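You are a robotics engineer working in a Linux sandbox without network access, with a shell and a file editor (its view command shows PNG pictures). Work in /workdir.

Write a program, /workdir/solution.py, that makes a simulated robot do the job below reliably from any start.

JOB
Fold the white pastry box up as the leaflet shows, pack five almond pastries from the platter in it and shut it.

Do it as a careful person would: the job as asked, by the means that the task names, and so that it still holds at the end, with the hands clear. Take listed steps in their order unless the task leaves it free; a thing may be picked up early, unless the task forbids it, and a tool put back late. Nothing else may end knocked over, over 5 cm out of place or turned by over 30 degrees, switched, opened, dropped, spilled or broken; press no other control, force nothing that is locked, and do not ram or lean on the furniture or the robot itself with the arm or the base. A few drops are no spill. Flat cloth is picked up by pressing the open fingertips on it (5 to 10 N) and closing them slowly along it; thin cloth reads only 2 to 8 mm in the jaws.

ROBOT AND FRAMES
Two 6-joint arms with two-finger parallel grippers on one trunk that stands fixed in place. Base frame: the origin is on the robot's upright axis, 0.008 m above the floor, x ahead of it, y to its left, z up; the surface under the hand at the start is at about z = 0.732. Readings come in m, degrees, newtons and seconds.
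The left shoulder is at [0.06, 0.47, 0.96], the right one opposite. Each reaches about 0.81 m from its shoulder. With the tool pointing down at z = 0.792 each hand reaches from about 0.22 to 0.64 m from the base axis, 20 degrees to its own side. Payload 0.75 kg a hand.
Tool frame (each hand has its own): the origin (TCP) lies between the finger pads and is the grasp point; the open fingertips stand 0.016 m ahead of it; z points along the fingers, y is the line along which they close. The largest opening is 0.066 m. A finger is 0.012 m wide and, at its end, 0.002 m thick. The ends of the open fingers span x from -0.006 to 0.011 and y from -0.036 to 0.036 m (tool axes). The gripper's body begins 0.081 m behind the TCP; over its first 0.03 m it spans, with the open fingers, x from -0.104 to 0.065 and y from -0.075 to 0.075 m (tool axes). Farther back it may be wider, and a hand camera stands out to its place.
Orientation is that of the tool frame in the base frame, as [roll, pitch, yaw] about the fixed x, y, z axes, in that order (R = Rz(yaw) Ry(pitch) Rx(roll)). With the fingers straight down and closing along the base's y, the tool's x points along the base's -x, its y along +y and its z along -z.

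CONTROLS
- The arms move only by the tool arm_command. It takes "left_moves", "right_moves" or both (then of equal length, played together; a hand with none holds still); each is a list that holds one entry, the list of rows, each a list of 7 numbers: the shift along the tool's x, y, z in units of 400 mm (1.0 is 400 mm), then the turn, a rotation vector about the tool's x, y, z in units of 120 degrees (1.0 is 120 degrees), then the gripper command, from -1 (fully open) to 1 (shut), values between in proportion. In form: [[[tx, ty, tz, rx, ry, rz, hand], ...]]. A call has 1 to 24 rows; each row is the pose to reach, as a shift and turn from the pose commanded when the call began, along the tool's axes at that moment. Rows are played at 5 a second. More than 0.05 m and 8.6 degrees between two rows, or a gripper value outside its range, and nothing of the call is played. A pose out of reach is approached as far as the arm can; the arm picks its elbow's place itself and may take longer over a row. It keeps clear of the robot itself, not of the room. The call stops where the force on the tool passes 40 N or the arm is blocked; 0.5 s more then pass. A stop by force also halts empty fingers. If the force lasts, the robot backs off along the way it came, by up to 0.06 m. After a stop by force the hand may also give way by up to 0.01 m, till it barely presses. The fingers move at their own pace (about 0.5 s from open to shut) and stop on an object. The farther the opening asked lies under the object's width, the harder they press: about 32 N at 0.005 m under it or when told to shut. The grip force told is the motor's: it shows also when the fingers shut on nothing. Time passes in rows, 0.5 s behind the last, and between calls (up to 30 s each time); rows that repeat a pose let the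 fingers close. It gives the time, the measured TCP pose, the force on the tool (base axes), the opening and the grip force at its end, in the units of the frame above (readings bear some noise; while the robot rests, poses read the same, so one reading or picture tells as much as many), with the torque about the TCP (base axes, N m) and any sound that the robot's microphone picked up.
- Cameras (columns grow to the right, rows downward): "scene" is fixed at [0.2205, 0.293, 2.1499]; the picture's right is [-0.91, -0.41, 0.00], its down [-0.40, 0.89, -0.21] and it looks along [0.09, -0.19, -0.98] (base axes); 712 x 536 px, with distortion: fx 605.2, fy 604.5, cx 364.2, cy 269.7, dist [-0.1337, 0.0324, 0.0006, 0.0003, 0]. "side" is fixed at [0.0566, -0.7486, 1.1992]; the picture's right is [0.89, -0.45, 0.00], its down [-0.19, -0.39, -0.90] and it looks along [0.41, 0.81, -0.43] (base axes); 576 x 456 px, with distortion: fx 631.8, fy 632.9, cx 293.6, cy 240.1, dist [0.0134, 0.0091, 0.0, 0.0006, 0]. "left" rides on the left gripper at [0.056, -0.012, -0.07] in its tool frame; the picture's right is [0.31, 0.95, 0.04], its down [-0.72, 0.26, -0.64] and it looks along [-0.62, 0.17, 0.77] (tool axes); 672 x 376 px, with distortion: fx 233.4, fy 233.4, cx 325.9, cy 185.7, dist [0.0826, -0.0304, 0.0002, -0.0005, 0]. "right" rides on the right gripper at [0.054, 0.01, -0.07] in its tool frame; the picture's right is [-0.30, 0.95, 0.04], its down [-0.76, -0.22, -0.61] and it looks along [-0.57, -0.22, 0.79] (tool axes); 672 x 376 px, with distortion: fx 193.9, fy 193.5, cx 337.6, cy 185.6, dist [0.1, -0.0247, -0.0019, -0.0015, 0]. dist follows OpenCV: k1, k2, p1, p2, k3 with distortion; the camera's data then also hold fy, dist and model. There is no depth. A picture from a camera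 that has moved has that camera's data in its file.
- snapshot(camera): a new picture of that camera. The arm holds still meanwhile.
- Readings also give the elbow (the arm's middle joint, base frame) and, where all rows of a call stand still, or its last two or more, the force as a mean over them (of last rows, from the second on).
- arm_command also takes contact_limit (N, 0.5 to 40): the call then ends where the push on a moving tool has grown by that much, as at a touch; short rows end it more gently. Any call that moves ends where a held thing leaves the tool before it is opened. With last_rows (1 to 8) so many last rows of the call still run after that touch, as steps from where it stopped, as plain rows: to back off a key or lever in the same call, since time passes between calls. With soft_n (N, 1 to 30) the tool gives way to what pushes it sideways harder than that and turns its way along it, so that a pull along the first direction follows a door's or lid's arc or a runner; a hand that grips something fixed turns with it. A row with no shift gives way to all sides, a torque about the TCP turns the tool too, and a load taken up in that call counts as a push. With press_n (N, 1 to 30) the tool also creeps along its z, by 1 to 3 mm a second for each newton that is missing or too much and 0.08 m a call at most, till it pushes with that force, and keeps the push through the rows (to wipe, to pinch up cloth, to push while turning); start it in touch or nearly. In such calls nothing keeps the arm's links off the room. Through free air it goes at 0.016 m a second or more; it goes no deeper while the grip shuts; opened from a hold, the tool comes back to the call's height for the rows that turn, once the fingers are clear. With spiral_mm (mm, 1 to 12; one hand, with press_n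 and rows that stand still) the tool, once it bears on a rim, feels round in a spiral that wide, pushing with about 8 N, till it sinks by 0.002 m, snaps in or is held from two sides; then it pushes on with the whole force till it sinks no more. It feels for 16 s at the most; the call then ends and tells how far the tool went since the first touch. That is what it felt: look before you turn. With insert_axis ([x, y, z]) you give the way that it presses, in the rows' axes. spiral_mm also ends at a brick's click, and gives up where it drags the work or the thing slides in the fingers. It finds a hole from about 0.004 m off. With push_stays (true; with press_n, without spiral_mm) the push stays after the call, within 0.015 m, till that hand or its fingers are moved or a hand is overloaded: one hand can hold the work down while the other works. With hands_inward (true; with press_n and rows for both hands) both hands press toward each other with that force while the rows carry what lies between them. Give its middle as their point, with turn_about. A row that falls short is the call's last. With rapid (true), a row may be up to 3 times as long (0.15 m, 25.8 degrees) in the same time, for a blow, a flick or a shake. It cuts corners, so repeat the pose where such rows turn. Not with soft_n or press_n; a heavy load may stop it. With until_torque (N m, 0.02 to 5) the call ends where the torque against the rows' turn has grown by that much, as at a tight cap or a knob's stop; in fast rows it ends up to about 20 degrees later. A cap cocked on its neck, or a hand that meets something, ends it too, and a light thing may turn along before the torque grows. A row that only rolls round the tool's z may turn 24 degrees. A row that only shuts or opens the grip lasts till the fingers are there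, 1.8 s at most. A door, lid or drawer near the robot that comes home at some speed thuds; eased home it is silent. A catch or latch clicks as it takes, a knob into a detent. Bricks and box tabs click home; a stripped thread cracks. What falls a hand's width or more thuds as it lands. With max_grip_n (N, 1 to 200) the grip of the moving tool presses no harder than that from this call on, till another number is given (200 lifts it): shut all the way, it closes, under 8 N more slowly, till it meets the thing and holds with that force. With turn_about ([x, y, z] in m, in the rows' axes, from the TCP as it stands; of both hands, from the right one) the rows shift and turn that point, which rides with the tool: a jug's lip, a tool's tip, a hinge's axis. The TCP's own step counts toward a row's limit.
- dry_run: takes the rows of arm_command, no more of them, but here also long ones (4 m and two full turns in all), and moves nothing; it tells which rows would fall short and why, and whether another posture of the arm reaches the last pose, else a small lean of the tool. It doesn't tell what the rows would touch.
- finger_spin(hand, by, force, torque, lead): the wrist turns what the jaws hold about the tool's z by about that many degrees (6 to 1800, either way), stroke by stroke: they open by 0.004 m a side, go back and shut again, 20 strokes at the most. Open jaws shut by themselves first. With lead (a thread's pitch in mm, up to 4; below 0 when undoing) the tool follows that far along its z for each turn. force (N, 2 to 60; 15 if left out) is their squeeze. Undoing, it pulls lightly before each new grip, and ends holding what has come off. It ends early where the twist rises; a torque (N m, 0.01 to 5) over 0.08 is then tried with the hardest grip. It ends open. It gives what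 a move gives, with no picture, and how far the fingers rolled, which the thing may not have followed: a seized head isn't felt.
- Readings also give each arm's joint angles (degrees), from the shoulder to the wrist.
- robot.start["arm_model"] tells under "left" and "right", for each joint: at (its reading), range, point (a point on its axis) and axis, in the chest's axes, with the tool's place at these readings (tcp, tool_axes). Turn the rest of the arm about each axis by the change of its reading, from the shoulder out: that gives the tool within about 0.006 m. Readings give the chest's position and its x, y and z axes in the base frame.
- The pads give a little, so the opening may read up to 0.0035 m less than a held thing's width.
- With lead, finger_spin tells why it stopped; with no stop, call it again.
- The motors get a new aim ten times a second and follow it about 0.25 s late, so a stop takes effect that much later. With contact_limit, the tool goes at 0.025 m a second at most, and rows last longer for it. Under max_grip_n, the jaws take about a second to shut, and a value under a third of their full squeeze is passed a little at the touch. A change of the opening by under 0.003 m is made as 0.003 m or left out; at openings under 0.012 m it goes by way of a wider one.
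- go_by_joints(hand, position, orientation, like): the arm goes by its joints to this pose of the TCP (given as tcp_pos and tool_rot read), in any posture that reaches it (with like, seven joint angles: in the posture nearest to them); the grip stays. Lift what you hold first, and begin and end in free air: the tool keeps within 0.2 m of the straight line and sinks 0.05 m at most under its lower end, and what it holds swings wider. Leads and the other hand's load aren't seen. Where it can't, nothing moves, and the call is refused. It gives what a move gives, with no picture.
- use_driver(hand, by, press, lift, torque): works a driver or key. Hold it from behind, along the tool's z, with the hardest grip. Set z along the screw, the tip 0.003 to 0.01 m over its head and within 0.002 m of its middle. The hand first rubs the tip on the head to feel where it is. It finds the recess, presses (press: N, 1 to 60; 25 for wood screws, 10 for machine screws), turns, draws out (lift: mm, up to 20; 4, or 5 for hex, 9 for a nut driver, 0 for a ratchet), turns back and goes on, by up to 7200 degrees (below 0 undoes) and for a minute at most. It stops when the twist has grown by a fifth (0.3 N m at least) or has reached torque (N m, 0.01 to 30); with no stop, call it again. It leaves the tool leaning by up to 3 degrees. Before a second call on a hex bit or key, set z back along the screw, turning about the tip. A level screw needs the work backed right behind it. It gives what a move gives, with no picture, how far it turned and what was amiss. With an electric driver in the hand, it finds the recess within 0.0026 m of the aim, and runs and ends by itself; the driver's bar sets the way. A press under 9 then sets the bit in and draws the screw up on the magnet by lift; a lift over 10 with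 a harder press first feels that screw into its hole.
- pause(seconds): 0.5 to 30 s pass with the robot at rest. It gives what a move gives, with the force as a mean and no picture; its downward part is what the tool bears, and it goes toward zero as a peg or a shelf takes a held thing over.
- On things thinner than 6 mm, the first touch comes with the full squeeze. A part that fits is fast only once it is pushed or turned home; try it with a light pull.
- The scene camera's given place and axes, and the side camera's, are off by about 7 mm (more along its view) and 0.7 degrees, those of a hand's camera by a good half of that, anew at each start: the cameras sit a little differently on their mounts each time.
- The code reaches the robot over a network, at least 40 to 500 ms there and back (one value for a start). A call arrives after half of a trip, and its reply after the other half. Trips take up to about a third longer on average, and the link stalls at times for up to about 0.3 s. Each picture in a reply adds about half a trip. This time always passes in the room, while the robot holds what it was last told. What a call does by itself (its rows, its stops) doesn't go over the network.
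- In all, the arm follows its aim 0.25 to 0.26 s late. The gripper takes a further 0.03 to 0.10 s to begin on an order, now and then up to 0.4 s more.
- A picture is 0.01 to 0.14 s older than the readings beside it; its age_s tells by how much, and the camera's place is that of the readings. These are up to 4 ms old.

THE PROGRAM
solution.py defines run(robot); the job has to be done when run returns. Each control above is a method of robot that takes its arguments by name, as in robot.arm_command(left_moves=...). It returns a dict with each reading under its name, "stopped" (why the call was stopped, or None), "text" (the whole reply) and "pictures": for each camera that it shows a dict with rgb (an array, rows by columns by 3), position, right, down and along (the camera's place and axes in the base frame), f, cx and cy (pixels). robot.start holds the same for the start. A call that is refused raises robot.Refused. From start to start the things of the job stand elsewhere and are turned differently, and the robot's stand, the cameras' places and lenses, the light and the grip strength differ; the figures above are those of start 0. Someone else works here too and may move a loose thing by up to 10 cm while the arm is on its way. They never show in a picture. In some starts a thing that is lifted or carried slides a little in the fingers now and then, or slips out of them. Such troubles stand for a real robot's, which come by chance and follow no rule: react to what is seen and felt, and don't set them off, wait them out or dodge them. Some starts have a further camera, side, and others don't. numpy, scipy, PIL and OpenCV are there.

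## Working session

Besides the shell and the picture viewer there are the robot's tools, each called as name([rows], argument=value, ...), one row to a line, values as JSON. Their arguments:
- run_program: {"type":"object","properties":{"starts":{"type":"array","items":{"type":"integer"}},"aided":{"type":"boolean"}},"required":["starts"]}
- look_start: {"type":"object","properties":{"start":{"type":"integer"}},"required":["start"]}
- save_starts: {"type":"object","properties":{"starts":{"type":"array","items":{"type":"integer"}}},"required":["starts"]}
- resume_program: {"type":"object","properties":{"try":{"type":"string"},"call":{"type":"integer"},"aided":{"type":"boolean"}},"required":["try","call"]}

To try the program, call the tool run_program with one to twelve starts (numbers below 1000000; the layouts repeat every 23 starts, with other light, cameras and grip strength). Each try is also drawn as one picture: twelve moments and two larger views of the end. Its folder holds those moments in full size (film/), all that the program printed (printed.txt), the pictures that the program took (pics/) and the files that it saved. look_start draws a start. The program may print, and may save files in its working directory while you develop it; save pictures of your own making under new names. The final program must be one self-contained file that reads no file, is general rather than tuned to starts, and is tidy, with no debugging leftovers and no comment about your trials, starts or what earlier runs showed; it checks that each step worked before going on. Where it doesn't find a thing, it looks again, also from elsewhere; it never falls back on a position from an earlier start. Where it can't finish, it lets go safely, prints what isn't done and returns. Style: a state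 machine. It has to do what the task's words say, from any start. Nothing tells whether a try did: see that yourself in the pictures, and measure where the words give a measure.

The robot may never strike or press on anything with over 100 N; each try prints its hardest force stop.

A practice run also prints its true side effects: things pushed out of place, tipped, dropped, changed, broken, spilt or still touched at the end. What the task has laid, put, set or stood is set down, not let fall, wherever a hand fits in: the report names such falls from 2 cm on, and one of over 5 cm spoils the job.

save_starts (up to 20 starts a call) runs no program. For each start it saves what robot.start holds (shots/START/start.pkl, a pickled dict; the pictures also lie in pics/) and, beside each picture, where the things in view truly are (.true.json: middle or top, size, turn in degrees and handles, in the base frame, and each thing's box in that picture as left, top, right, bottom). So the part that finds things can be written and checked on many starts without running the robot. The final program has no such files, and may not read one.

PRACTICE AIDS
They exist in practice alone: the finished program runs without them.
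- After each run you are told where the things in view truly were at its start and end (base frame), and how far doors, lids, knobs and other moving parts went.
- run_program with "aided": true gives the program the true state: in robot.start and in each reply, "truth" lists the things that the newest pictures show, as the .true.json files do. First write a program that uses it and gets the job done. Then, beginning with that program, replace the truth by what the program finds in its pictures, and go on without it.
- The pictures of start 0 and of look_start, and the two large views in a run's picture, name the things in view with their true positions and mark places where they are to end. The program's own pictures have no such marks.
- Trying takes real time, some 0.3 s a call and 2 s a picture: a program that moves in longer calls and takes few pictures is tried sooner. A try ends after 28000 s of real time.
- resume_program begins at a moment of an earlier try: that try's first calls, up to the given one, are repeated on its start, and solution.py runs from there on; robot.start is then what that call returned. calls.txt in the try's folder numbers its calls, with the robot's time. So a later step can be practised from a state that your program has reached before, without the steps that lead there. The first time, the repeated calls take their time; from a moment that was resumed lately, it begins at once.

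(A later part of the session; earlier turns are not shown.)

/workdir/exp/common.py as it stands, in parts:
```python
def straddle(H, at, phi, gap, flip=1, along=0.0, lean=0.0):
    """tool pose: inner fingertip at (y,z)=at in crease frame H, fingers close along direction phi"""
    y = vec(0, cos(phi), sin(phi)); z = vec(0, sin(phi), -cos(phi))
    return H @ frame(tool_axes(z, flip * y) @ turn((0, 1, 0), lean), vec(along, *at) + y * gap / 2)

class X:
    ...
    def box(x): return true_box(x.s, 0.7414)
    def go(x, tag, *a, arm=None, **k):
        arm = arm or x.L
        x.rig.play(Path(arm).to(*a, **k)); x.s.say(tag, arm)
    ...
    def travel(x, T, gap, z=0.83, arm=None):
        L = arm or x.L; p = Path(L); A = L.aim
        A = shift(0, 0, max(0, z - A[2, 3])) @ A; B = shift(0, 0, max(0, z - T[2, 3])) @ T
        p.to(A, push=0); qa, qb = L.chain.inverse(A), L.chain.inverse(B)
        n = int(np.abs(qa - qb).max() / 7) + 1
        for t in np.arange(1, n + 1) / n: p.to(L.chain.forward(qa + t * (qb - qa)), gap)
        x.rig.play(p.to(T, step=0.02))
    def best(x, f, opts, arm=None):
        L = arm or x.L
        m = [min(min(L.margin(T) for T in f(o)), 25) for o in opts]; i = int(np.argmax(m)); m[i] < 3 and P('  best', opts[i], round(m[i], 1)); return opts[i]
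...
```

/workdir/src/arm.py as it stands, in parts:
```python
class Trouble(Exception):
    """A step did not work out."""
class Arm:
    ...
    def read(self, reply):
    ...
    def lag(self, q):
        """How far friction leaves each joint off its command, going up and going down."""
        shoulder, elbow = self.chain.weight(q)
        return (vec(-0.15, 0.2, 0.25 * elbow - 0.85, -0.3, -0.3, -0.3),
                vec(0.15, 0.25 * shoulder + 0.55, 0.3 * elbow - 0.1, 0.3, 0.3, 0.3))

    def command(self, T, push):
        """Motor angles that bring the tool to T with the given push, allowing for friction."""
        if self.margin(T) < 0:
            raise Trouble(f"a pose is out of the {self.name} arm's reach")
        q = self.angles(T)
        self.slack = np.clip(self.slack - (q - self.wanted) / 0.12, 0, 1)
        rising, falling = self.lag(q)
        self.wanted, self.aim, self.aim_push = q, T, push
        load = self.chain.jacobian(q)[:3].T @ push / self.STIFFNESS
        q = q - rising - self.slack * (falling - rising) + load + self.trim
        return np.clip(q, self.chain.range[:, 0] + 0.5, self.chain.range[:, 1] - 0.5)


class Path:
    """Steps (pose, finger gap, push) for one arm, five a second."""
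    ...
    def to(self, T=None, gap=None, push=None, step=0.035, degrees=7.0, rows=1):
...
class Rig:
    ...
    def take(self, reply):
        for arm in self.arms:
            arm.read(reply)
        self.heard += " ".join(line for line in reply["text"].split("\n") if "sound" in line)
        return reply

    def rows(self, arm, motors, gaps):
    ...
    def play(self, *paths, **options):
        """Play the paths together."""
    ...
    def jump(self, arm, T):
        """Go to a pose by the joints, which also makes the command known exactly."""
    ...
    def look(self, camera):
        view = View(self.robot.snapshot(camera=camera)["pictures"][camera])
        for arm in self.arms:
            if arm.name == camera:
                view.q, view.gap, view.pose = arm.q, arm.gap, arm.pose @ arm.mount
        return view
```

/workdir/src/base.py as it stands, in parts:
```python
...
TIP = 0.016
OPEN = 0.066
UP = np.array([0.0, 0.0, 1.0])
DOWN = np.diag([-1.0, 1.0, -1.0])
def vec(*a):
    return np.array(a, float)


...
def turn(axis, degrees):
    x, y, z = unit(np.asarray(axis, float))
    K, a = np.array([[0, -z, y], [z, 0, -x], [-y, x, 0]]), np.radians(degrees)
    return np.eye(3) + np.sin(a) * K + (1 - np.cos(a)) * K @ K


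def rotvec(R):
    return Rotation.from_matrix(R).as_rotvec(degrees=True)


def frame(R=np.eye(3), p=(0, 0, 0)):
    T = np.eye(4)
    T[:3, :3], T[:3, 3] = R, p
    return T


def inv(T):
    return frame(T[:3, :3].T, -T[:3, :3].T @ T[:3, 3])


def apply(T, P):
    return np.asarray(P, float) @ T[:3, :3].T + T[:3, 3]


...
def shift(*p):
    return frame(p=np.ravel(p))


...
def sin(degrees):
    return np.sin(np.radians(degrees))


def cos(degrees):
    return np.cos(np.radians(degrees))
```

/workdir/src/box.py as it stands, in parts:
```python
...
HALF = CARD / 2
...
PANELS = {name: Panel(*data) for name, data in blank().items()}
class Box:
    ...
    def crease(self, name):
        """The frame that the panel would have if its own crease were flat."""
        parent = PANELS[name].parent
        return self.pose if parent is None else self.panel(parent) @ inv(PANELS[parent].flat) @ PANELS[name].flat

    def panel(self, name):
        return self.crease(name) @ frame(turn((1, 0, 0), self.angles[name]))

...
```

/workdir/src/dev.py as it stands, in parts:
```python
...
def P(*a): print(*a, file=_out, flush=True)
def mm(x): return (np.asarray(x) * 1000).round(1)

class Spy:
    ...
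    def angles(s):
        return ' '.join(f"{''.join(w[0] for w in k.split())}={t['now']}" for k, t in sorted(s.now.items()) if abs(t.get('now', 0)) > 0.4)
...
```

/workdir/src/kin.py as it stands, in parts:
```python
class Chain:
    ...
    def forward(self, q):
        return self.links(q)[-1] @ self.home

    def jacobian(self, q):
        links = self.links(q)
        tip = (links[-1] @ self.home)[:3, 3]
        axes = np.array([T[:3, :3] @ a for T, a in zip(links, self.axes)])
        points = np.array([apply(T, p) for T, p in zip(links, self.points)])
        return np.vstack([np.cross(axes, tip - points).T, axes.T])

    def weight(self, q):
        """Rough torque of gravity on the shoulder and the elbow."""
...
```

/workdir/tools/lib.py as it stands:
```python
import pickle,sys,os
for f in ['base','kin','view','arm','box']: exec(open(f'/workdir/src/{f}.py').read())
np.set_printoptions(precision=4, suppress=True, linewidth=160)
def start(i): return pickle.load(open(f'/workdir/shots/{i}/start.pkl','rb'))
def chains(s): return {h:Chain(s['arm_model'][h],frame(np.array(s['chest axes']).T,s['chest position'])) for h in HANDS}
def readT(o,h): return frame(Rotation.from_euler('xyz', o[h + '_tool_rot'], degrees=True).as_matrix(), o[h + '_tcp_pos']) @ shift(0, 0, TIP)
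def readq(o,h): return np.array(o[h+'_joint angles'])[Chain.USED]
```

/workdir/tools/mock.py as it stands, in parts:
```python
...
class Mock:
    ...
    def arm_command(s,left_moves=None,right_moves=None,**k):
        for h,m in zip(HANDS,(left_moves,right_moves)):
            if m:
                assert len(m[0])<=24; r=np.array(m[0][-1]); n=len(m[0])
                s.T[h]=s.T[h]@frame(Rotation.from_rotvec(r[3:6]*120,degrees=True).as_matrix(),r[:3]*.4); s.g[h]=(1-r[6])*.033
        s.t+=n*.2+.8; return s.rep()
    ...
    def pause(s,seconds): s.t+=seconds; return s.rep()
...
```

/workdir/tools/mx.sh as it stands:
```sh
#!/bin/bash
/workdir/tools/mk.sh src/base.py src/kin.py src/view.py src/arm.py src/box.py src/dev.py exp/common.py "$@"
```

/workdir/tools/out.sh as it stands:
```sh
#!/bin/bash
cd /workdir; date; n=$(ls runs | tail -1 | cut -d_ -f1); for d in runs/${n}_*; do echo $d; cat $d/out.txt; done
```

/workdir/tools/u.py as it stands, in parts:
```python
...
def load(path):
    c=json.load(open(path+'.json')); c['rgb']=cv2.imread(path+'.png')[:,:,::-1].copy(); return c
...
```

```bash
cd /workdir && tools/out.sh
```

```text
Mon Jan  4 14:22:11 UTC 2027
runs/014_start2
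near side 10
     th-0.0 out[49.4 -1.3] in[-8.   1.1] G4.5 F16 M0.21 [-10.3   7.4  15.6]
     th9.4 out[49.3 -0.6] in[-5.   1.9] G6.4 F12 M-0.61 [-6.8  7.3 11.8] [414. 200.]
     th0.0 out[44.5 12.4] in[-3.   1.9] G0.1 F9 M-0.44 [-7.   5.3  9.3] [414. 199.]
     th0.1 out[61.3 16.9] in[-3.   2.1] G0.1 F-1 M-0.02
near side 14
     th0.0 out[49.  -1.1] in[-10.    1.3] G8.5 F19 M-0.47 [-11.1   6.1  19.3]
     th9.7 out[48.8 -1.1] in[-5.4  1.5] G6.3 F14 M-0.73 [-8.2  6.  13.5] [417. 198.]
     th0.0 out[44.1 12.2] in[-2.3  1.9] G0.0 F13 M-0.52 [-6.2  4.2 13. ] [418. 198.]
     th0.0 out[62.4 16.7] in[-2.   2.1] G0.1 F-2 M0.07
near side 18
     th-0.0 out[48.9 -1.1] in[-10.8   1.3] G9.2 F24 M0.23 [-12.3   5.4  24. ]
     th9.0 out[49.  -0.3] in[-5.3  1.7] G6.0 F21 M-0.78 [-11.2   6.6  20.7] [422. 198.]
     th16.4 out[49.  -0.5] in[-5.1  1.8] G13.1 F18 M-0.81 [-8.5  4.6 17.9] [422. 198.]
     th0.7 out[43.8 16.7] in[1.9 2. ] G0.1 F16 M-0.51 [-7.   4.8 15.6] [425. 199.]
     th0.7 out[63.8 24.6] in[1.6 2.5] G0.1 F-2 M-0.00
far side 10
     th0.1 out[47.8 -1.6] in[-7.5  0.9] G0.1 F6 M-0.44 [19.3 -6.9  5.5]
     th9.2 out[47.8 -1.4] in[-7.1  1. ] G6.3 F7 M-0.36 [11.8 -4.1  7. ] [422. 199.]
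     th-0.0 out[43.7 10.9] in[-3.7  0.9] G0.1 F6 M-0.52 [ 9.6 -4.5  6.5] [420. 199.]
     th0.1 out[60.3 15.2] in[-4.   1.2] G0.8 F8 M-0.23
far side 14
     th0.1 out[47.9 -1.9] in[-9.6  1. ] G3.1 F9 M-0.49 [20.6 -7.3  9.1]
     th9.7 out[47.9 -2.1] in[-9.1  0.8] G13.7 F10 M-0.68 [15.4 -6.5 10.4] [417. 199.]
     th0.0 out[43.  10.5] in[-2.8  0.9] G0.1 F12 M-0.63 [ 8.  -3.8 12.1] [413. 199.]
     th0.0 out[61.7 15.7] in[-2.7  1.3] G1.2 F7 M0.07
far side 18
     th-0.0 out[48.2 -2. ] in[-8.6  1. ] G3.5 F11 M0.38 [ 1.5  2.6 10.6]
     th9.7 out[47.6 -2.3] in[-8.7  0.9] G10.4 F14 M-0.79 [14.4 -6.  14.4] [408. 199.]
     th0.1 out[43.7 10.9] in[-2.8  1.2] G0.1 F16 M-0.57 [10.3 -4.6 15.6] [405. 200.]
     th0.1 out[61.6 15.1] in[-2.9  1.1] G0.1 F9 M-0.25
near wing 10
     th0.0 out[41.7 -1.6] in[-6.5  0.8] G0.1 F6 M0.29 [-5.3  1.7  6.5]
     th0.0 out[43.9  5.3] in[-1.1  1.4] G0.0 F3 M-0.27 [-7.5  0.   3.1] [411. 196.]
     th0.0 out[60.5  6.7] in[-0.4  1. ] G0.0 F-5 M-0.02
near wing 14
     th-0.0 out[42.2 -1.6] in[-7.2  0.9] G2.8 F8 M0.13 [-8.   2.1  8.1]
     th0.3 out[42.1  4.9] in[-3.2  0.9] G0.1 F3 M-0.33 [-6.6  1.7  3.4] [415. 194.]
     th0.3 out[60.6  6.6] in[-0.4  1.2] G0.2 F-7 M0.01
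near wing 18
     th0.0 out[41.5 -1.7] in[-8.9  0.8] G5.7 F16 M0.22 [-10.7   1.9  15.9]
     th9.5 out[40.7 -1.6] in[-7.4  1. ] G7.4 F8 M-0.53 [-9.3  1.   8.4] [418. 194.]
     th0.4 out[37.5  9.1] in[-3.5  1.1] G0.0 F9 M-0.40 [-8.6  0.2  8.9] [419. 193.]
     th0.4 out[58.1 13.9] in[-2.   1.3] G0.2 F-4 M0.18
far wing 10
     th0.5 out[40.7 -2.5] in[-10.3   0.2] G6.6 F10 M-0.37 [16.6 -1.8 10.1]
     th9.0 out[40.5 -2.3] in[-6.7  0.4] G9.1 F4 M-0.57 [12.8  0.   4.2] [416. 192.]
     th0.4 out[37.   7.8] in[-3.6  0.3] G0.0 F8 M-0.55 [9.  0.6 8. ] [415. 192.]
     th0.4 out[57.1 12.6] in[-3.   0.6] G0.6 F8 M0.08
far wing 14
     th0.2 out[40.8 -2.7] in[-11.7   0.3] G10.5 F13 M-0.42 [18.4 -2.1 13. ]
     th9.3 out[40.4 -2.5] in[-6.4  0.4] G6.3 F10 M-0.65 [16.1 -0.5  9.8] [412. 191.]
     th0.0 out[36.1  7.8] in[-3.3  0.3] G0.0 F12 M-0.55 [ 9.1 -0.7 11.8] [411. 191.]
     th0.0 out[56.2 12.9] in[-3.7  0.5] G0.9 F10 M-0.41
far wing 18
     th-0.0 out[41.3 -2.7] in[-12.5   0.3] G11.8 F16 M0.37 [ 9.1  0.4 16.5]
     th9.8 out[40.2 -2.5] in[-8.3  0.4] G11.2 F14 M-0.59 [10.4 -0.8 13.5] [408. 190.]
     th0.5 out[34.9  7.2] in[-3.4  0.4] G0.0 F17 M-0.59 [ 9.6 -0.8 16.7] [407. 189.]
     th0.5 out[57.5 12.2] in[-2.8  0.5] G0.9 F8 M-0.14
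flap 10
     th0.1 out[41.  -2.6] in[-11.    0.2] G10.9 F15 M-0.20 [ 0.5  5.8 15.2]
     th9.7 out[40.6 -1.9] in[-4.8  0.7] G6.6 F1 M-0.31 [9.3 3.5 1.4] [409. 186.]
     th0.1 out[37.6  9.2] in[-2.5  0.7] G0.1 F11 M-0.33 [ 1.7 -0.1 11.3] [408. 185.]
     th0.1 out[56.5 13.6] in[-2.3  0.8] G0.8 F-2 M-0.06
flap 14
     th0.0 out[40.7 -2.7] in[-12.    0.1] G12.6 F22 M-0.26 [ 7.9  7.9 21.9]
     th9.2 out[40.6 -1.8] in[-5.   0.6] G5.3 F4 M-0.26 [11.7  2.5  4.3] [408. 181.]
     th0.0 out[39.5  8.6] in[1.5 0.5] G0.1 F15 M-0.40 [-1.   0.2 15.1] [408. 178.]
     th0.1 out[60.4 13.9] in[1.3 1. ] G0.1 F-2 M-0.13
flap 18
     th0.1 out[40.9 -2.7] in[-11.8   0.1] G12.4 F24 M-0.56 [ 8.2  9.8 23.6]
     th9.5 out[41.1 -1.7] in[-5.1  0.8] G1.7 F-3 M-0.18 [ 4.3  2.4 -2.9] [408. 173.]
     th0.1 out[57.9  6.6] in[-2.5  0.9] G0.1 F-5 M-0.01
111 up        l[  0.7 342.3  54. ] err[-0.8  0.1 -0.7][-0.1  0.2  0. ] F[ 0  0 -7] M[ 0.1 -0.2 -0.1] g60.7/0.1 B[407 170 741]1/0 rlw=0.5
```

```bash
cd /workdir && cat exp/e2.py | head -40; python3 - <<'EOF'
import pickle
L=pickle.load(open('/workdir/runs/004_start2/log.pkl','rb'))
print(len(L),L[0].keys(),[l.get('tag') for l in L])
print(L[3]['o']['text'])
EOF
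```

```text
def run(robot):
    d=Dev(robot); B=d.box()
    rng=np.random.default_rng(0)
    try:
      for h in HANDS:
        d.joints(h,frame(DOWN,d.read(h)[:3,3]+vec(0.01,0,0.01)))
        cam=inv(d.read(h,robot.start))@View(robot.start['pictures'][h]).pose
        n=0
        while n<(20 if h=='left' else 10):
            R=turn([1,0,0],rng.uniform(-40,40)if h=='left' else rng.uniform(-10,70))@turn([0,1,0],rng.uniform(-40,30))@turn(UP,rng.uniform(-150,150))@DOWN
            p=vec(rng.uniform(-.1,.05),rng.uniform(-.15,.3) if h=='left' else rng.uniform(-.3,-.1),rng.uniform(.09,.2))
            T=B@frame(R,p); q=d.chain[h].inverse(T)
            if d.chain[h].margin(T)<8 or q[4]<25 or abs(q[3])>80: continue
            C=frame(R,p)@cam; a=C[:3,2]-0.4*C[:3,1]; hit=C[:3,3]-a*C[2,3]/a[2]
            if a[2]>-0.6 or abs(hit[0])>0.1 or not -0.17<hit[1]<0.25: continue
            if min(d.chain[h].margin(t) for t,g in d.line(h,T))<3 or min(d.chain[h].inverse(t)[4] for t,g in d.line(h,T))<15 or abs(q[5]-d.chain[h].inverse(d.cmd[h])[5])>150: continue
            d.go(h,T,tag='view'); d.snap(h,'view'); n+=1
        if h=='left':
            d.joints(h,B@frame(DOWN,(0,0,0.15)))
            T=B@frame(turn([0,1,0],10)@DOWN,(-0.1,-0.05,0.1))
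            for g in(0.066,0.05,0.03,0.015,0.0): d.go(h,T,g); d.go(h,T,g); d.snap(h,'gap')
            for z in [0.04,0.02,0.015,0.01,0.005,0,-0.005,-0.01,-0.015,-0.01,-0.005,0,0.005,0.01,0.015,0.02,0.03]:
                d.go(h,B@frame(DOWN,(-0.10,-0.12,z)),0.0,tag=f'z{z}')
                if d.o['stopped']: break
                if z in(0.015,0.005,-0.005,-0.01,-0.015): d.snap(h,'press')
            d.go(h,B@frame(DOWN,(-0.10,-0.12,0.2)))
            d.go(h,frame(DOWN,(0.4,0.5,1.0)))
    finally: d.save()
90 dict_keys(['tag', 'cmd', 'o']) ['view', 'view', 'view', 'view', 'view', 'view', 'view', 'view', 'view', 'view', 'view', 'view', 'view', 'view', 'view', 'view', 'view', 'view', 'view', 'view', 'view', 'view', 'view', 'view', 'view', 'view', 'view', 'view', 'view', 'view', 'view', 'view', 'view', 'view', 'view', 'view', 'view', 'view', 'view', 'view', '', '', 'gap', '', '', 'gap', '', '', 'gap', '', '', 'gap', '', '', 'gap', 'z0.04', 'z0.02', 'z0.015', 'press', 'z0.01', 'z0.005', 'press', 'z0', 'z-0.005', 'press', 'z-0.01', 'press', 'z-0.015', '', '', 'view', 'view', 'view', 'view', 'view', 'view', 'view', 'view', 'view', 'view', 'view', 'view', 'view', 'view', 'view', 'view', 'view', 'view', 'view', 'view']
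time_s: 8.3
left_tcp_pos: [0.4128, 0.2855, 0.8638]
left_tool_rot: [175.5, -19.0, 69.7]
left_ft_force: [8.3, -7.5, -2.6]
left_torque: [0.17, 0.14, 0.17]
left_finger_gap: 0.066
left_finger_force: 0.1
left_joint angles: [37.2, 18.5, 0.0, 106.8, -23.2, 58.0, -60.9]
left_elbow: [0.1811, 0.3779, 1.2259]
right_tcp_pos: [0.3607, -0.2122, 1.0291]
right_tool_rot: [-179.6, -0.4, 180.0]
right_ft_force: [1.7, 1.1, 1.9]
right_torque: [0.01, 0.09, 0.04]
right_finger_gap: 0.066
right_finger_force: 0.1
right_joint angles: [40.6, 7.6, 0.0, 86.4, 0.0, 86.6, 40.6]
right_elbow: [0.1349, -0.4058, 1.2488]
left joints allow a turn about the tool's z of: [110.0, -230.0]
chest position: [0.0, 0.0, 0.9601]
chest axes: [[1.0, 0.0, 0.0], [0.0, 1.0, 0.0], [0.0, 0.0, 1.0]]
```

```bash
cd /workdir && cat > exp/e6.py <<'EOF'
def run(robot):
    x=X(robot); L=x.L; rig=x.rig; log=[]
    def raw(tag,qs,**k):
        o=rig.take(x.s.arm_command(left_moves=rig.rows(L,qs,[L.aim_gap]*len(qs)),**k))
        log.append(dict(tag=tag,told=L.told.copy(),q=L.q.copy(),F=L.force,M=np.array(o['left_torque']),text=o['text'],pose=L.pose)); pickle.dump(log,open('log.pkl','wb'))
        if o['stopped']: raise Trouble()
    for i,p in enumerate(((.28,.2,.85),(.41,.2,.80),(.54,.2,.80))):
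        x.travel(frame(DOWN,p),0.0); q0=L.wanted.copy()
        for s in [-2,-1,0,1,2,1.8,1.6,1.4,1.2,.9,.6,.3,0,-.5,-1,-2,-1.8,-1.6,-1.4,-1.2,-.9,-.6,-.3,0,.5,1]: raw(f'free{i}',[q0+s]*2)
    p=vec(.41,.43,.7429)
    for push in(8,18):
      try:
        x.travel(frame(DOWN,p),0.0)
        for a in [0,2,4,6,8,7,6,5,4,2,0,-2,-4,-6,-8,-7,-6,-5,-4,-2,0]:
            q=L.angles(frame(turn((0,1,0),a)@DOWN,p)); r,f=L.lag(q)
            raw(f'push{push}',[q-(r+f)/2+L.chain.jacobian(q)[:3].T@(-push*UP)/L.STIFFNESS]*2)
      except Trouble: rig.jump(L,shift(0,0,.03)@L.pose)
    for push in(6,14):
      try:
        x.travel(frame(DOWN,p),0.0)
        for a in [0,2,4,6,8,7,6,5,4,2,0,-2,-4,-6,-8,-7,-6,-5,-4,-2,0]:
            q=L.angles(frame(turn((0,1,0),a)@DOWN,p)); r,f=L.lag(q)
            raw(f'press{push}',[q-(r+f)/2]*2,press_n=push,insert_axis=(-L.chain.forward(L.told)[2,:3]).tolist())
      except (Trouble,robot.Refused) as e: P(e)
      rig.jump(L,shift(0,0,.03)@L.pose)
EOF
tools/mx.sh exp/e6.py; python3 tools/mock.py 2>&1 | tail -5
```

```text
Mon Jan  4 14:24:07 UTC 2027
mock ok 172 calls 220 s
```

run_program(starts=[2], aided=true)

```text
start 2: the program ran to its end; ended at 233 s after 173 calls; force stops 0; side effects: none; picture: runs/015_start2/film.png
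truly, at the start (base frame, m): white pastry box middle [0.411, 0.2, 0.741], turned 0.0 degrees; almond pastry middle [0.442, -0.242, 0.756], turned -24.0 degrees; white pastry box inside top [0.411, 0.201, 0.743], turned 0.0 degrees; almond pastry middle [0.414, -0.311, 0.756], turned 137.0 degrees; almond pastry middle [0.486, -0.195, 0.756], turned -28.0 degrees; almond pastry middle [0.548, -0.107, 0.756], turned -23.0 degrees; almond pastry middle [0.532, -0.158, 0.756], turned 157.0 degrees; white pastry box left front ear middle [0.274, 0.083, 0.741], turned to -0.0 degrees (shut 90.0, open 0.0); white pastry box front wall middle [0.41, 0.083, 0.741], turned to -0.0 degrees (shut 90.0, open 0.0); white pastry box wall top middle [0.41, 0.055, 0.741], turned to -0.0 degrees (shut 90.0, open 0.0); white pastry box left side middle [0.275, 0.201, 0.741], turned to 0.0 degrees (shut 90.0, open 0.0); white pastry box inner wall middle [0.41, 0.028, 0.741], turned to -0.0 degrees (shut 90.0, open 0.0); platter middle [0.49, -0.202, 0.745], turned 145.0 degrees; white pastry box left back ear middle [0.276, 0.316, 0.741], turned to 0.0 degrees (shut 90.0, open 0.0); white pastry box back wall middle [0.412, 0.316, 0.741], turned to -0.0 degrees (shut 90.0, open 0.0); white pastry box right front ear middle [0.546, 0.081, 0.741], turned to -0.0 degrees (shut 90.0, open 0.0)
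truly, at the end (base frame, m): white pastry box middle [0.411, 0.199, 0.741], turned 0.0 degrees; almond pastry middle [0.442, -0.242, 0.756], turned -24.0 degrees; white pastry box inside top [0.411, 0.201, 0.743], turned 0.0 degrees; almond pastry middle [0.414, -0.311, 0.756], turned 137.0 degrees; almond pastry middle [0.486, -0.195, 0.756], turned -28.0 degrees; almond pastry middle [0.548, -0.107, 0.756], turned -23.0 degrees; almond pastry middle [0.532, -0.158, 0.756], turned 157.0 degrees; white pastry box lid middle [0.412, 0.427, 0.741], turned to 0.0 degrees (shut 90.0, open 0.0); white pastry box lid flap middle [0.413, 0.533, 0.741], turned to 0.0 degrees (shut 90.0, open 0.0); white pastry box back wall middle [0.412, 0.316, 0.741], turned to -0.0 degrees (shut 90.0, open 0.0); white pastry box left lid wing middle [0.286, 0.431, 0.741], turned to 0.0 degrees (shut 90.0, open 0.0); white pastry box right lid wing middle [0.538, 0.429, 0.741], turned to 0.0 degrees (shut 90.0, open 0.0); white pastry box left back ear middle [0.276, 0.316, 0.741], turned to -0.0 degrees (shut 90.0, open 0.0); white pastry box right back ear middle [0.547, 0.314, 0.741], turned to -0.0 degrees (shut 90.0, open 0.0); white pastry box left side middle [0.275, 0.2, 0.741], turned to 0.0 degrees (shut 90.0, open 0.0); white pastry box right side middle [0.547, 0.199, 0.741], turned to 0.0 degrees (shut 90.0, open 0.0)
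truly, parts that move: white pastry box left front ear turns from 90 (shut) to 0 (open) degrees: -0 at the start, -0 to -0 on the way, -0 at the end; white pastry box front wall turns from 90 (shut) to 0 (open) degrees: -0 at the start, -0 to -0 on the way, -0 at the end; white pastry box wall top turns from 90 (shut) to 0 (open) degrees: -0 at the start, -0 to -0 on the way, -0 at the end; white pastry box left side turns from 90 (shut) to 0 (open) degrees: 0 at the start, 0 to 0 on the way, 0 at the end; white pastry box inner wall turns from 90 (shut) to 0 (open) degrees: -0 at the start, -0 to -0 on the way, -0 at the end; white pastry box left back ear turns from 90 (shut) to 0 (open) degrees: 0 at the start, 0 to 0 on the way, -0 at the end; white pastry box back wall turns from 90 (shut) to 0 (open) degrees: -0 at the start, -0 to -0 on the way, -0 at the end; white pastry box right front ear turns from 90 (shut) to 0 (open) degrees: -0 at the start, -0 to -0 on the way, -0 at the end
```

```bash
cd /workdir && tools/out.sh | cut -c1-250 | head -8; cat > /tmp/id.py <<'EOF'
exec(open('/workdir/tools/lib.py').read())
import glob
log=pickle.load(open(sorted(glob.glob('runs/*/log.pkl'))[-1],'rb')); c=chains(start(2))['left']
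np.set_printoptions(precision=2)
for l in log:
    J=c.jacobian(l['q']); T=c.forward(l['q']); M=l['M']+np.cross(-TIP*T[:3,2],l['F'])
    l['tau']=J.T@np.r_[l['F'],M]; l['e']=l['q']-l['told']
for tag in('free0','free1','free2'):
    A=[l for l in log if l['tag']==tag]; e=np.array([l['e'] for l in A]); t=np.array([l['tau'] for l in A])
    f=np.array([np.polyfit(e[:,j],t[:,j],1) for j in range(6)])
    print(tag,A[0]['q'].round(),'w',np.array(c.weight(A[0]['q'])),'K',f[:,0],'e0',-f[:,1]/f[:,0],'rms',np.array([np.std(t[:,j]-np.polyval(f[j],e[:,j])) for j in range(6)]))
    print('   rising',e[[3,4,-1]].mean(0),'falling',e[[14,15]].mean(0))
for l in log[26:52]: print(l['e'],l['tau'])
EOF
python3 /tmp/id.py
```

```text
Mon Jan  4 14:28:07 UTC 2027
runs/015_start2
free0 [ 48.   9. 116.  -0.  52.  48.] w [5.02 2.84] K [1.11 1.44 4.75 0.95 1.24 0.24] e0 [-0.06  0.76  0.33  0.06  0.17 -0.11] rms [0.23 0.69 0.9  0.15 0.71 0.05]
   rising [-0.2  -0.08  0.03 -0.07 -0.25 -0.28] falling [0.1  2.05 0.43 0.17 0.42 0.22]
free1 [35. 30. 95.  0. 52. 35.] w [6.9  2.85] K [1.3  1.68 4.44 0.51 1.2  0.16] e0 [-0.04  1.04  0.27  0.08  0.09  0.  ] rms [0.17 0.74 0.89 0.15 0.78 0.06]
   rising [-0.18  0.19  0.01 -0.13 -0.27 -0.29] falling [0.1  2.45 0.64 0.22 0.19 0.24]
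free2 [27. 50. 58. -0. 70. 27.] w [8.72 3.32] K [1.22 0.87 6.52 0.57 3.16 0.14] e0 [-0.07  1.14  0.37  0.07  0.05  0.04] rms [0.31 1.28 1.69 0.15 1.44 0.03]
   rising [-0.17  0.27  0.21 -0.17 -0.24 -0.32] falling [0.1  2.91 0.45 0.26 0.18 0.16]
[ 0.1   2.25  0.84  0.38  0.   -0.03] [0.18 2.76 1.77 0.19 0.42 0.09]
[-0.09  1.27  0.1  -0.19 -0.21  0.06] [-0.16 -0.14 -1.27 -0.2  -1.02 -0.08]
[-0.13  0.26 -0.13 -0.31 -0.17  0.02] [ 0.15 -2.04 -1.5  -0.05 -0.44 -0.08]
[-0.14  0.31 -0.13 -0.16 -0.14 -0.2 ] [-0.04 -1.61 -1.09 -0.12 -0.34 -0.08]
[-0.26  0.07  0.26 -0.07 -0.49 -0.48] [ 0.01 -1.6  -1.15 -0.04 -0.11 -0.05]
[-0.1   0.39  0.4   0.18 -0.13 -0.36] [-0.12 -0.7  -0.39  0.    0.2   0.03]
[ 0.12  0.55  0.49  0.14 -0.   -0.08] [0.48 0.84 3.41 0.21 1.83 0.03]
[ 0.12  0.73  0.67  0.26  0.02 -0.03] [0.13 1.1  2.4  0.12 1.41 0.06]
[0.05 0.93 0.49 0.31 0.17 0.1 ] [-0.04  1.16  2.91  0.04  1.46  0.08]
[-0.    1.27  0.29  0.21  0.15 -0.07] [ 0.18  0.36 -0.69  0.09 -0.41  0.01]
[0.1  1.57 0.61 0.34 0.28 0.12] [0.01 1.44 1.88 0.08 0.9  0.05]
[ 0.24  1.86  0.66 -0.11  0.29  0.22] [0.11 1.91 1.45 0.16 0.41 0.07]
[ 0.14  2.15  0.5  -0.07  0.33  0.3 ] [ 0.37  2.23  1.55  0.09  0.33 -0.03]
[ 0.09  2.46  0.47  0.14  0.32 -0.06] [ 0.36  1.84  0.29  0.27 -0.27  0.06]
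[0.13 2.46 0.62 0.2  0.21 0.25] [0.22 2.32 1.11 0.23 0.1  0.09]
[0.07 2.45 0.66 0.24 0.18 0.24] [0.22 2.66 1.39 0.21 0.16 0.1 ]
[-0.13  2.26  0.43 -0.06  0.05  0.1 ] [-0.17  2.24  0.92 -0.16 -0.35 -0.07]
[-0.12  2.04  0.27 -0.1  -0.14  0.01] [-0.52  1.18 -0.45 -0.34 -0.94 -0.1 ]
[-0.12  1.87  0.07 -0.18  0.3  -0.14] [-0.14  0.83 -0.16 -0.29 -0.61 -0.13]
[-0.16  1.7  -0.02  0.02  0.08 -0.12] [ 0.02 -0.15 -2.42  0.06 -1.59  0.01]
[-0.21  1.31  0.01  0.1  -0.2  -0.29] [-0.28 -0.38 -2.23 -0.1  -1.48 -0.  ]
[-0.21  1.05 -0.11  0.    0.02 -0.3 ] [-0.17 -0.37 -0.57 -0.16 -0.46 -0.04]
[-0.22  0.77  0.03  0.04 -0.2  -0.51] [-0.32 -1.09 -1.83 -0.28 -0.79 -0.11]
[-0.25  0.43 -0.17  0.08 -0.03 -0.22] [-0.57 -1.64 -1.62 -0.35 -0.69 -0.11]
[-0.03  0.17  0.   -0.31 -0.38 -0.18] [-0.04 -1.77 -1.18 -0.1  -0.33 -0.08]
[-0.12  0.18 -0.11 -0.14 -0.17 -0.18] [-0.16 -1.94 -1.12 -0.13 -0.18 -0.07]
```

```bash
cd /workdir && sed -i '$d' /tmp/id.py && sed -i 's/^for tag in(.free0.*/for tag in():/' /tmp/id.py && cat >> /tmp/id.py <<'EOF'
for tag in('push8','push18','press6','press14'):
    A=[l for l in log if l['tag']==tag]; print(tag,A[0]['q'].round(),np.array(c.weight(A[0]['q'])),c.jacobian(A[0]['q'])[[0,2]][:,[1,2,4]].ravel())
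    for k,l in enumerate(A):
        if k in(0,2,4,6,9,11,14,16,18,20): print('  ',k,l['e'][[1,2,4]],l['tau'][[1,2,4]],l['F'].round(),(l['pose'][[0,2],3]*1000).round(1),rotvec(l['pose'][:3,:3]@DOWN.T)[1].round(1))
print([t for t in log[-1]['text'].split('\n') if not t.startswith(('left','right','chest'))])
EOF
python3 /tmp/id.py
```

```text
push8 [  6.  25. 120.   2.  35.   6.] [5.62 1.94] [-0.22 -0.46 -0.22 -0.35 -0.17  0.  ]
   0 [ 0.25  0.01 -0.18] [-1.2  -0.35 -0.08] [-1.  1.  3.] [408.7 742.7] 0.0
   2 [ 0.08  0.55 -0.14] [0.54 3.49 1.73] [-10.  -0.   3.] [405.3 742.4] 4.3
   4 [ 0.06  0.67 -0.34] [0.19 3.06 1.64] [-9.  1.  4.] [405.7 742.4] 8.1
   6 [ 0.5  -0.06  0.48] [-4.07 -3.23 -0.3 ] [ 5. -1. 10.] [406.5 741.9] 6.7
   9 [ 0.54 -0.29  0.79] [-4.04 -3.14 -0.36] [ 4. -0. 10.] [406.5 742. ] 2.9
   11 [ 0.53 -0.36  0.86] [-3.65 -3.25 -0.54] [5. 1. 9.] [406.4 741.9] -1.0
   14 [ 0.27 -0.35  0.83] [-4.45 -3.12 -0.4 ] [ 3.  0. 12.] [406.6 742.7] -7.1
   16 [-0.19  0.73 -0.61] [-0.52  2.19  1.06] [-7.  0.  5.] [405.1 743. ] -6.0
   18 [-0.14  0.74 -0.6 ] [-0.19  2.62  1.3 ] [-8.  0.  4.] [405.1 742.7] -4.0
   20 [-0.14  0.99 -0.65] [0.18 3.18 1.55] [-9.  1.  4.] [403.9 742.2] 0.1
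push18 [  6.  25. 120.   2.  35.   6.] [5.61 1.94] [-0.22 -0.46 -0.22 -0.35 -0.17  0.  ]
   0 [-0.58 -0.37 -0.24] [-5.21 -4.21 -0.74] [ 5. -0. 13.] [407.7 742.1] 0.1
   2 [-0.79  0.22 -0.62] [-3.75 -0.87  0.39] [-3. -0. 11.] [406.2 741.8] 3.9
   4 [-0.63 -0.04 -0.04] [-3.82 -0.08  1.06] [-5.  1. 13.] [406.4 742. ] 8.2
   6 [-0.35 -0.53  0.57] [-6.85 -5.11 -0.57] [ 6.  0. 17.] [406.5 741.7] 6.7
   9 [-0.47 -0.42  0.19] [-6.96 -5.78 -1.09] [ 8. -1. 16.] [406.6 741.7] 2.5
   11 [-0.51 -0.6   0.41] [-6.67 -5.83 -1.22] [ 8. -0. 16.] [406.4 742.1] -1.3
   14 [-0.78 -0.5   0.14] [-7.12 -6.11 -1.51] [ 8. -1. 17.] [406.3 742.9] -7.5
   16 [-0.86 -0.09 -0.28] [-4.2  -0.65  0.4 ] [-4.  1. 14.] [405.4 742.5] -5.7
   18 [-0.89  0.02 -0.4 ] [-3.67 -0.76  0.27] [-3.  1. 12.] [405.4 742.5] -3.8
   20 [-0.85  0.22 -0.55] [-2.85 -0.14  0.49] [-4. -0. 10.] [405.1 742. ] 0.1
press6 [  6.  25. 120.   2.  35.   6.] [5.61 1.94] [-0.22 -0.46 -0.22 -0.35 -0.17  0.  ]
   0 [ 0.94  0.48 -0.23] [0.33 2.86 1.76] [-7.  2.  4.] [408.3 742.6] 0.0
   2 [ 0.99  0.58 -1.04] [-1.42  3.71  2.46] [-13.   2.  11.] [410.5 741.9] 3.3
   4 [ 0.94  0.66 -1.14] [-2.05  3.26  2.5 ] [-12.   2.  12.] [410.6 741.9] 7.2
   6 [ 1.29  0.01 -0.26] [-4.48 -3.54 -0.42] [ 5.  1. 11.] [411.1 741.9] 5.8
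   9 [ 1.24  0.15 -0.57] [-4.25 -2.65 -0.04] [ 2.  1. 12.] [411.1 741.7] 1.6
   11 [ 1.34 -0.23  0.07] [-4.44 -2.75 -0.03] [ 2. -0. 13.] [411.2 742.1] -2.0
   14 [ 1.16 -0.17  0.15] [-4.45 -2.15  0.12] [ 0. -1. 14.] [410.9 742.8] -8.0
   16 [ 0.75  0.76 -1.37] [-2.8   2.89  1.99] [-12.   3.  15.] [410.6 743.1] -7.0
   18 [ 0.77  0.89 -1.68] [-3.73  2.94  2.36] [-14.   2.  18.] [410.7 742.7] -5.2
   20 [ 0.84  0.93 -1.78] [-2.53  2.71  2.1 ] [-11.   1.  13.] [410.7 741.9] -1.2
press14 [  6.  25. 120.   2.  34.   5.] [5.65 1.96] [-0.22 -0.46 -0.22 -0.36 -0.17 -0.  ]
   0 [ 1.21  0.18 -1.12] [-5.43 -1.05  1.26] [-4.  1. 19.] [413.1 741.9] -0.8
   2 [ 1.1   0.42 -1.49] [-4.21  2.26  2.46] [-12.   2.  18.] [413.1 741.6] 2.8
   4 [ 1.09  0.3  -1.24] [-4.24  2.36  2.74] [-13.   2.  18.] [413.2 741.9] 6.9
   6 [ 1.3  -0.06 -0.7 ] [-6.27 -3.81  0.05] [ 4.  1. 17.] [413.3 741.9] 5.3
   9 [ 1.31 -0.01 -0.91] [-6.61 -3.05  0.46] [ 0.  0. 20.] [413.5 741.7] 1.3
   11 [ 1.33 -0.18 -0.58] [-5.95 -2.73  0.36] [ 0.  1. 18.] [413.4 742.1] -2.6
   14 [ 1.22 -0.25 -0.38] [-6.   -2.53  0.23] [-1.  1. 19.] [413.3 742.9] -8.5
   16 [ 0.92  0.57 -1.85] [-5.08  2.75  2.4 ] [-15.   3.  23.] [413.3 742.9] -7.5
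   18 [ 0.97  0.53 -1.77] [-3.1   2.46  1.89] [-12.   1.  15.] [413.3 742.5] -5.4
   20 [ 0.95  0.64 -1.99] [-4.09  2.04  2.16] [-12.   2.  18.] [413.5 742.1] -1.6
['time_s: 231.7']
```

```bash
cd /workdir
python3 - <<'EOF'
s=open('/workdir/src/arm.py').read()
s=s.replace("""        q = q - rising - self.slack * (falling - rising) + load + self.trim
""","""        slack = 0.5 + (self.slack - 0.5) * np.interp(-push[2], (0, 10), (1.0, 0.45))
        q = q - rising - slack * (falling - rising) + load + self.trim
""")
open('/workdir/src/arm.py','w').write(s)
EOF
cat > exp/e7.py <<'EOF'
XA,XB=0.0082,-0.0016
def run(robot):
    x=X(robot); L=x.L; name='far side'
    for psi,lam,sink,G in((0,0,.0025,4),(0,0,.0036,4),(22,0,.0036,4),(22,30,.0036,4),(0,0,.0025,7),(22,15,.0036,4),(22,30,.0042,4),(0,30,.0036,4)):
      try:
        Lf=PANELS[name].length; x.rig.look('scene'); H=x.box.crease(name); out=[x.box.angles[name]]
        g=(Lf+.003+(XA-XB)*sin(psi))/cos(psi); p0=-np.degrees(sink/g)
        def pose(f,g_,z=0,lam=0,phi=0,y=0):
            T=frame(turn(UP,-f*psi))@straddle(np.eye(4),(0,0),p0,g_,f)@frame(turn((0,1,0),-lam))@shift(-XA,0,0)
            return H@shift(0,-.003+y,HALF+z)@frame(turn((1,0,0),phi))@T
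        f=x.best(lambda f:[pose(f,g,0,l,p) for l,p in((0,0),(lam,0),(lam,20))],[1,-1]); x.o=(f,)
        x.travel(pose(f,OPEN,.01,y=-.002),OPEN,z=.77)
        p=Path(L).to(pose(f,OPEN,.002,y=-.002),step=.004).to(pose(f,g+.001),g+.001,push=-2*UP).to().to(push=-15*UP).to()
        x.rig.play(p.to(gap=g-.007).to(rows=6),max_grip_n=G); x.rig.look('scene')
        def foot():
            b=x.box; return f"{b.angles[name]}:{mm(apply(inv(b.panel(name))@L.pose,[XB,f*L.gap/2,0]))[2]}/{L.grip}"
        tips=mm(apply(inv(x.box.crease(name))@L.pose,[[XB,f*L.gap/2,0],[XA,f*L.gap/2,0],[XA,-f*L.gap/2,0]]))[:,1:].ravel(); out+=[tips,foot()]
        for l in np.arange(7.5,lam+1,7.5): x.rig.play(Path(L).to(pose(f,g,0,l),degrees=2.6)); out.append(foot())
        for phi in np.arange(2.5,20,2.5):
            x.rig.play(Path(L).to(pose(f,g,0,lam,phi),rows=2)); out.append(foot())
            if L.grip<1 or x.box.angles[name]>15: break
        x.rig.play(Path(L).to(pose(f,OPEN,0,lam,phi),OPEN,push=-3*UP,rows=3),max_grip_n=200); P(psi,lam,sink,G,*out)
      except Trouble as e: P(e,L.force); x.rig.jump(L,shift(0,0,.03)@L.pose)
    x.go('up',shift(0,0,.05)@L.aim,push=0)
EOF
tools/mx.sh exp/e7.py; python3 tools/mock.py 2>&1 | tail -5; head -4 /tmp/mock/out.txt
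```

```text
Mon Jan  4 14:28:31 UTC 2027
mock ok 100 calls 179 s
0 0 0.0025 4 0.0 [41.9 -5.6 41.9 -5.6 -3.6 -2.9] 0.0:-5.6/10.0 0.0:-3.7/10.0 0.0:-2.0/10.0 0.0:-0.2/10.0 0.0:1.5/10.0 0.0:3.3/10.0 0.0:5.0/10.0 0.0:6.7/10.0
0 0 0.0036 4 0.0 [42.1 -6.5 42.1 -6.5 -3.4 -2.9] 0.0:-6.5/10.0 0.0:-4.6/10.0 0.0:-2.8/10.0 0.0:-1.0/10.0 0.0:0.7/10.0 0.0:2.4/10.0 0.0:4.2/10.0 0.0:5.9/10.0
22 0 0.0036 4 0.0 [ 40.2 -15.7  43.8 -15.9  -5.8 -11.8] 0.0:-15.7/10.0 0.0:-4.6/10.0 0.0:-2.8/10.0 0.0:-1.1/10.0 0.0:0.7/10.0 0.0:2.4/10.0 0.0:4.1/10.0 0.0:5.9/10.0
22 30 0.0036 4 0.0 [ 38.7 -19.   42.4 -18.9  -7.1 -13.9] 0.0:-19.0/10.0 0.0:-5.7/10.0 0.0:-6.4/10.0 0.0:-15.3/10.0 0.0:-12.3/10.0 0.0:-1.0/10.0 0.0:0.9/10.0 0.0:3.0/10.0 0.0:5.1/10.0 0.0:6.9/10.0 0.0:8.7/10.0 0.0:10.4/10.0
```

run_program(starts=[2], aided=true)

```text
start 2: the program ran to its end; ended at 189 s after 88 calls; force stops 0; side effects: none; picture: runs/016_start2/film.png
truly, at the start (base frame, m): white pastry box middle [0.411, 0.2, 0.741], turned 0.0 degrees; almond pastry middle [0.442, -0.242, 0.756], turned -24.0 degrees; white pastry box inside top [0.411, 0.201, 0.743], turned 0.0 degrees; almond pastry middle [0.414, -0.311, 0.756], turned 137.0 degrees; almond pastry middle [0.486, -0.195, 0.756], turned -28.0 degrees; almond pastry middle [0.548, -0.107, 0.756], turned -23.0 degrees; almond pastry middle [0.532, -0.158, 0.756], turned 157.0 degrees; white pastry box left front ear middle [0.274, 0.083, 0.741], turned to -0.0 degrees (shut 90.0, open 0.0); white pastry box front wall middle [0.41, 0.083, 0.741], turned to -0.0 degrees (shut 90.0, open 0.0); white pastry box wall top middle [0.41, 0.055, 0.741], turned to -0.0 degrees (shut 90.0, open 0.0); white pastry box left side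 middle [0.275, 0.201, 0.741], turned to 0.0 degrees (shut 90.0, open 0.0); white pastry box inner wall middle [0.41, 0.028, 0.741], turned to -0.0 degrees (shut 90.0, open 0.0); platter middle [0.49, -0.202, 0.745], turned 145.0 degrees; white pastry box left back ear middle [0.276, 0.316, 0.741], turned to 0.0 degrees (shut 90.0, open 0.0); white pastry box back wall middle [0.412, 0.316, 0.741], turned to -0.0 degrees (shut 90.0, open 0.0); white pastry box right front ear middle [0.546, 0.081, 0.741], turned to -0.0 degrees (shut 90.0, open 0.0)
truly, at the end (base frame, m): white pastry box middle [0.38, 0.209, 0.741], turned -2.0 degrees; almond pastry middle [0.442, -0.242, 0.756], turned -24.0 degrees; white pastry box inside top [0.38, 0.211, 0.743], turned -2.0 degrees; almond pastry middle [0.414, -0.311, 0.756], turned 137.0 degrees; almond pastry middle [0.486, -0.195, 0.756], turned -28.0 degrees; almond pastry middle [0.548, -0.107, 0.756], turned -23.0 degrees; almond pastry middle [0.532, -0.158, 0.756], turned 157.0 degrees; white pastry box right side middle [0.516, 0.203, 0.741], turned to 0.0 degrees (shut 90.0, open 0.0); white pastry box right back ear middle [0.521, 0.319, 0.741], turned to 0.1 degrees (shut 90.0, open 0.0); white pastry box right front ear middle [0.511, 0.086, 0.741], turned to 0.0 degrees (shut 90.0, open 0.0); white pastry box back wall middle [0.385, 0.325, 0.741], turned to -0.0 degrees (shut 90.0, open 0.0); white pastry box front wall middle [0.375, 0.093, 0.741], turned to 0.0 degrees (shut 90.0, open 0.0); white pastry box wall top middle [0.374, 0.065, 0.741], turned to -0.0 degrees (shut 90.0, open 0.0); leaflet middle [0.769, 0.254, 0.873], turned -91.0 degrees; white pastry box inner wall middle [0.373, 0.038, 0.741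], turned to -0.0 degrees (shut 90.0, open 0.0); white pastry box right lid wing middle [0.515, 0.434, 0.741], turned to 0.0 degrees (shut 90.0, open 0.0)
truly, parts that move: white pastry box left front ear turns from 90 (shut) to 0 (open) degrees: -0 at the start, -0 to -0 on the way, -0 at the end; white pastry box front wall turns from 90 (shut) to 0 (open) degrees: -0 at the start, -0 to -0 on the way, 0 at the end; white pastry box wall top turns from 90 (shut) to 0 (open) degrees: -0 at the start, -0 to -0 on the way, -0 at the end; white pastry box left side turns from 90 (shut) to 0 (open) degrees: 0 at the start, 0 to 0 on the way, 0 at the end; white pastry box inner wall turns from 90 (shut) to 0 (open) degrees: -0 at the start, -0 to -0 on the way, -0 at the end; white pastry box left back ear turns from 90 (shut) to 0 (open) degrees: 0 at the start, 0 to 0 on the way, 0 at the end; white pastry box back wall turns from 90 (shut) to 0 (open) degrees: -0 at the start, -0 to -0 on the way, -0 at the end; white pastry box right front ear turns from 90 (shut) to 0 (open) degrees: -0 at the start, -0 to -0 on the way, 0 at the end
```

```bash
cd /workdir && tools/out.sh
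```

```text
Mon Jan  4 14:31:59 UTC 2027
runs/016_start2
0 0 0.0025 4 0.0 [48.  -1.8 48.1 -1.8 -4.1  1. ] 0.0:-1.8/5.1 2.9:-2.1/4.9 5.3:-1.9/4.5 8.1:-1.9/4.6 10.5:-1.6/4.3 0.0:7.9/0.3
0 0 0.0036 4 0.0 [54.1 -2.4 54.2 -2.4 -2.6  1. ] 0.0:-2.4/3.5 0.2:-0.7/5.1 2.5:-1.0/4.9 0.9:2.6/1.0 0.9:4.5/0.0
22 0 0.0036 4 0.9 [50.7 -2.4 54.3 -2.4  0.1  0.7] 0.9:-3.2/3.4 2.6:-2.4/2.9 5.1:-2.8/2.5 7.3:-2.2/2.1 0.1:5.9/0.0
22 30 0.0036 4 0.1 [48.4 -2.2 52.1 -2.2  0.9  0.8] 0.1:-2.3/6.8 0.9:-1.6/3.4 0.4:0.2/0.1 0.4:1.8/0.0 0.4:2.9/0.2 -0.0:4.4/0.1
0 0 0.0025 7 0.0 [48.1 -1.9 48.1 -1.9 -4.   0.8] 0.0:-1.9/5.9 2.2:-1.6/5.8 5.1:-1.8/5.6 7.7:-1.8/5.9 10.5:-1.7/5.5 13.4:-1.4/7.0 0.1:10.1/0.0
22 15 0.0036 4 0.1 [49.1 -2.3 52.8 -2.3 -1.   0.8] 0.1:-2.4/3.2 0.1:-0.8/2.5 -0.0:0.5/0.0 -0.0:1.8/0.0
22 30 0.0042 4 0.1 [50.  -2.  53.7 -2.  -0.5  1.6] 0.1:-2.1/3.7 0.1:-0.9/2.6 0.1:0.8/3.0 0.1:1.9/2.5 0.1:3.2/2.9 0.0:4.1/0.0
0 30 0.0036 4 0.0 [48.  -2.3 48.  -2.3 -0.4  0.7] 0.0:-2.3/3.3 0.1:-1.0/5.0 0.2:0.5/4.3 0.1:1.9/3.4 0.0:3.4/2.7 1.0:3.6/2.6 3.0:3.7/2.0 5.5:3.9/2.3 0.0:10.1/0.0
 88 up        l[148.7  -6.6  57.6] err[ 0.2  1.3 -1.8][0.3 0.1 0.1] F[-1  1 -6] M[-0.  -0.2  0.2] g66.0/0.1 B[380 209 741]-2/0 
```

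```bash
cd /workdir && cat > exp/e5.py <<'EOF'
def run(robot):
    x=X(robot); L=x.L
    T=x.box.pose@frame(DOWN,(0,0,HALF)); x.travel(T,0.06); g=0.06
    for push in(8,16,24):
        x.rig.play(Path(L).to(push=-push*UP,rows=2)); out=[]
        for i in range(3):
            g-=0.005; x.rig.play(Path(L).to(gap=g).to(rows=2)); out.append((L.grip,mm(L.gap-g).item(),L.force[2].item()))
        x.rig.take(x.s.pause(seconds=3)); P('friction',push,out,L.grip,L.force)
    x.rig.play(Path(L).to(push=0,rows=2))
    for name in('near side','far side','near wing','far wing','flap'):
     for press,G in((18,18),(24,21)):
      try:
        Lf=PANELS[name].length; x.rig.look('scene'); a=.003; out=[]
        if x.box.angles[name]>2: break
        H=x.box.crease(name); at=(-a,HALF); g=Lf+a; p0=-np.degrees(0.0021/g)
        x.o=o=x.best(lambda o:[straddle(H,at,phi,g,*o) for phi in(-3,20,45)],[(f,0,0) for f in(1,-1)])
        def st():
            b=x.box; return f"[{b.angles[name]} in{mm(apply(inv(b.crease(name))@L.pose,[.003,-o[0]*L.gap/2,0]))[1]} G{L.grip} F{L.force[2]:.0f}/{np.linalg.norm(L.force):.0f}]"
        x.travel(straddle(H,(-a-0.002,0.012),p0,g+0.006,*o),g+0.006)
        p=Path(L).to(straddle(H,(-a-0.002,HALF+0.001),p0,g+0.006,*o),step=0.004)
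        p.to(straddle(H,at,p0,g,*o),g,push=(0,0,-2)).to().to(push=-press*UP,rows=2).to()
        x.rig.play(p.to(gap=Lf-0.013).to(rows=3),max_grip_n=G); x.rig.look('scene'); out.append(st())
        at=(Lf-L.gap-.0015,HALF); phi=p0
        while phi<40 and L.grip>3:
            p=Path(L)
            for i in range(4): phi+=2 if phi<24 else 3; p.to(straddle(H,at,phi,L.gap,*o))
            x.rig.play(p); out.append(st())
        x.rig.play(Path(L).to(straddle(H,at,phi,g+.006,*o),g+.006,push=-3*UP,rows=3)); P(name,press,G,*out,x.box.angles[name])
      except Trouble as e: P(name,press,G,*out,L.force); x.rig.jump(L,shift(0,0,.03)@L.pose)
    x.go('up',shift(0,0,.05)@L.aim,push=0)
EOF
tools/mx.sh exp/e5.py; python3 tools/mock.py 2>&1 | tail -5
```

```text
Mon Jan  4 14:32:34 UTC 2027
mock ok 102 calls 231 s
```

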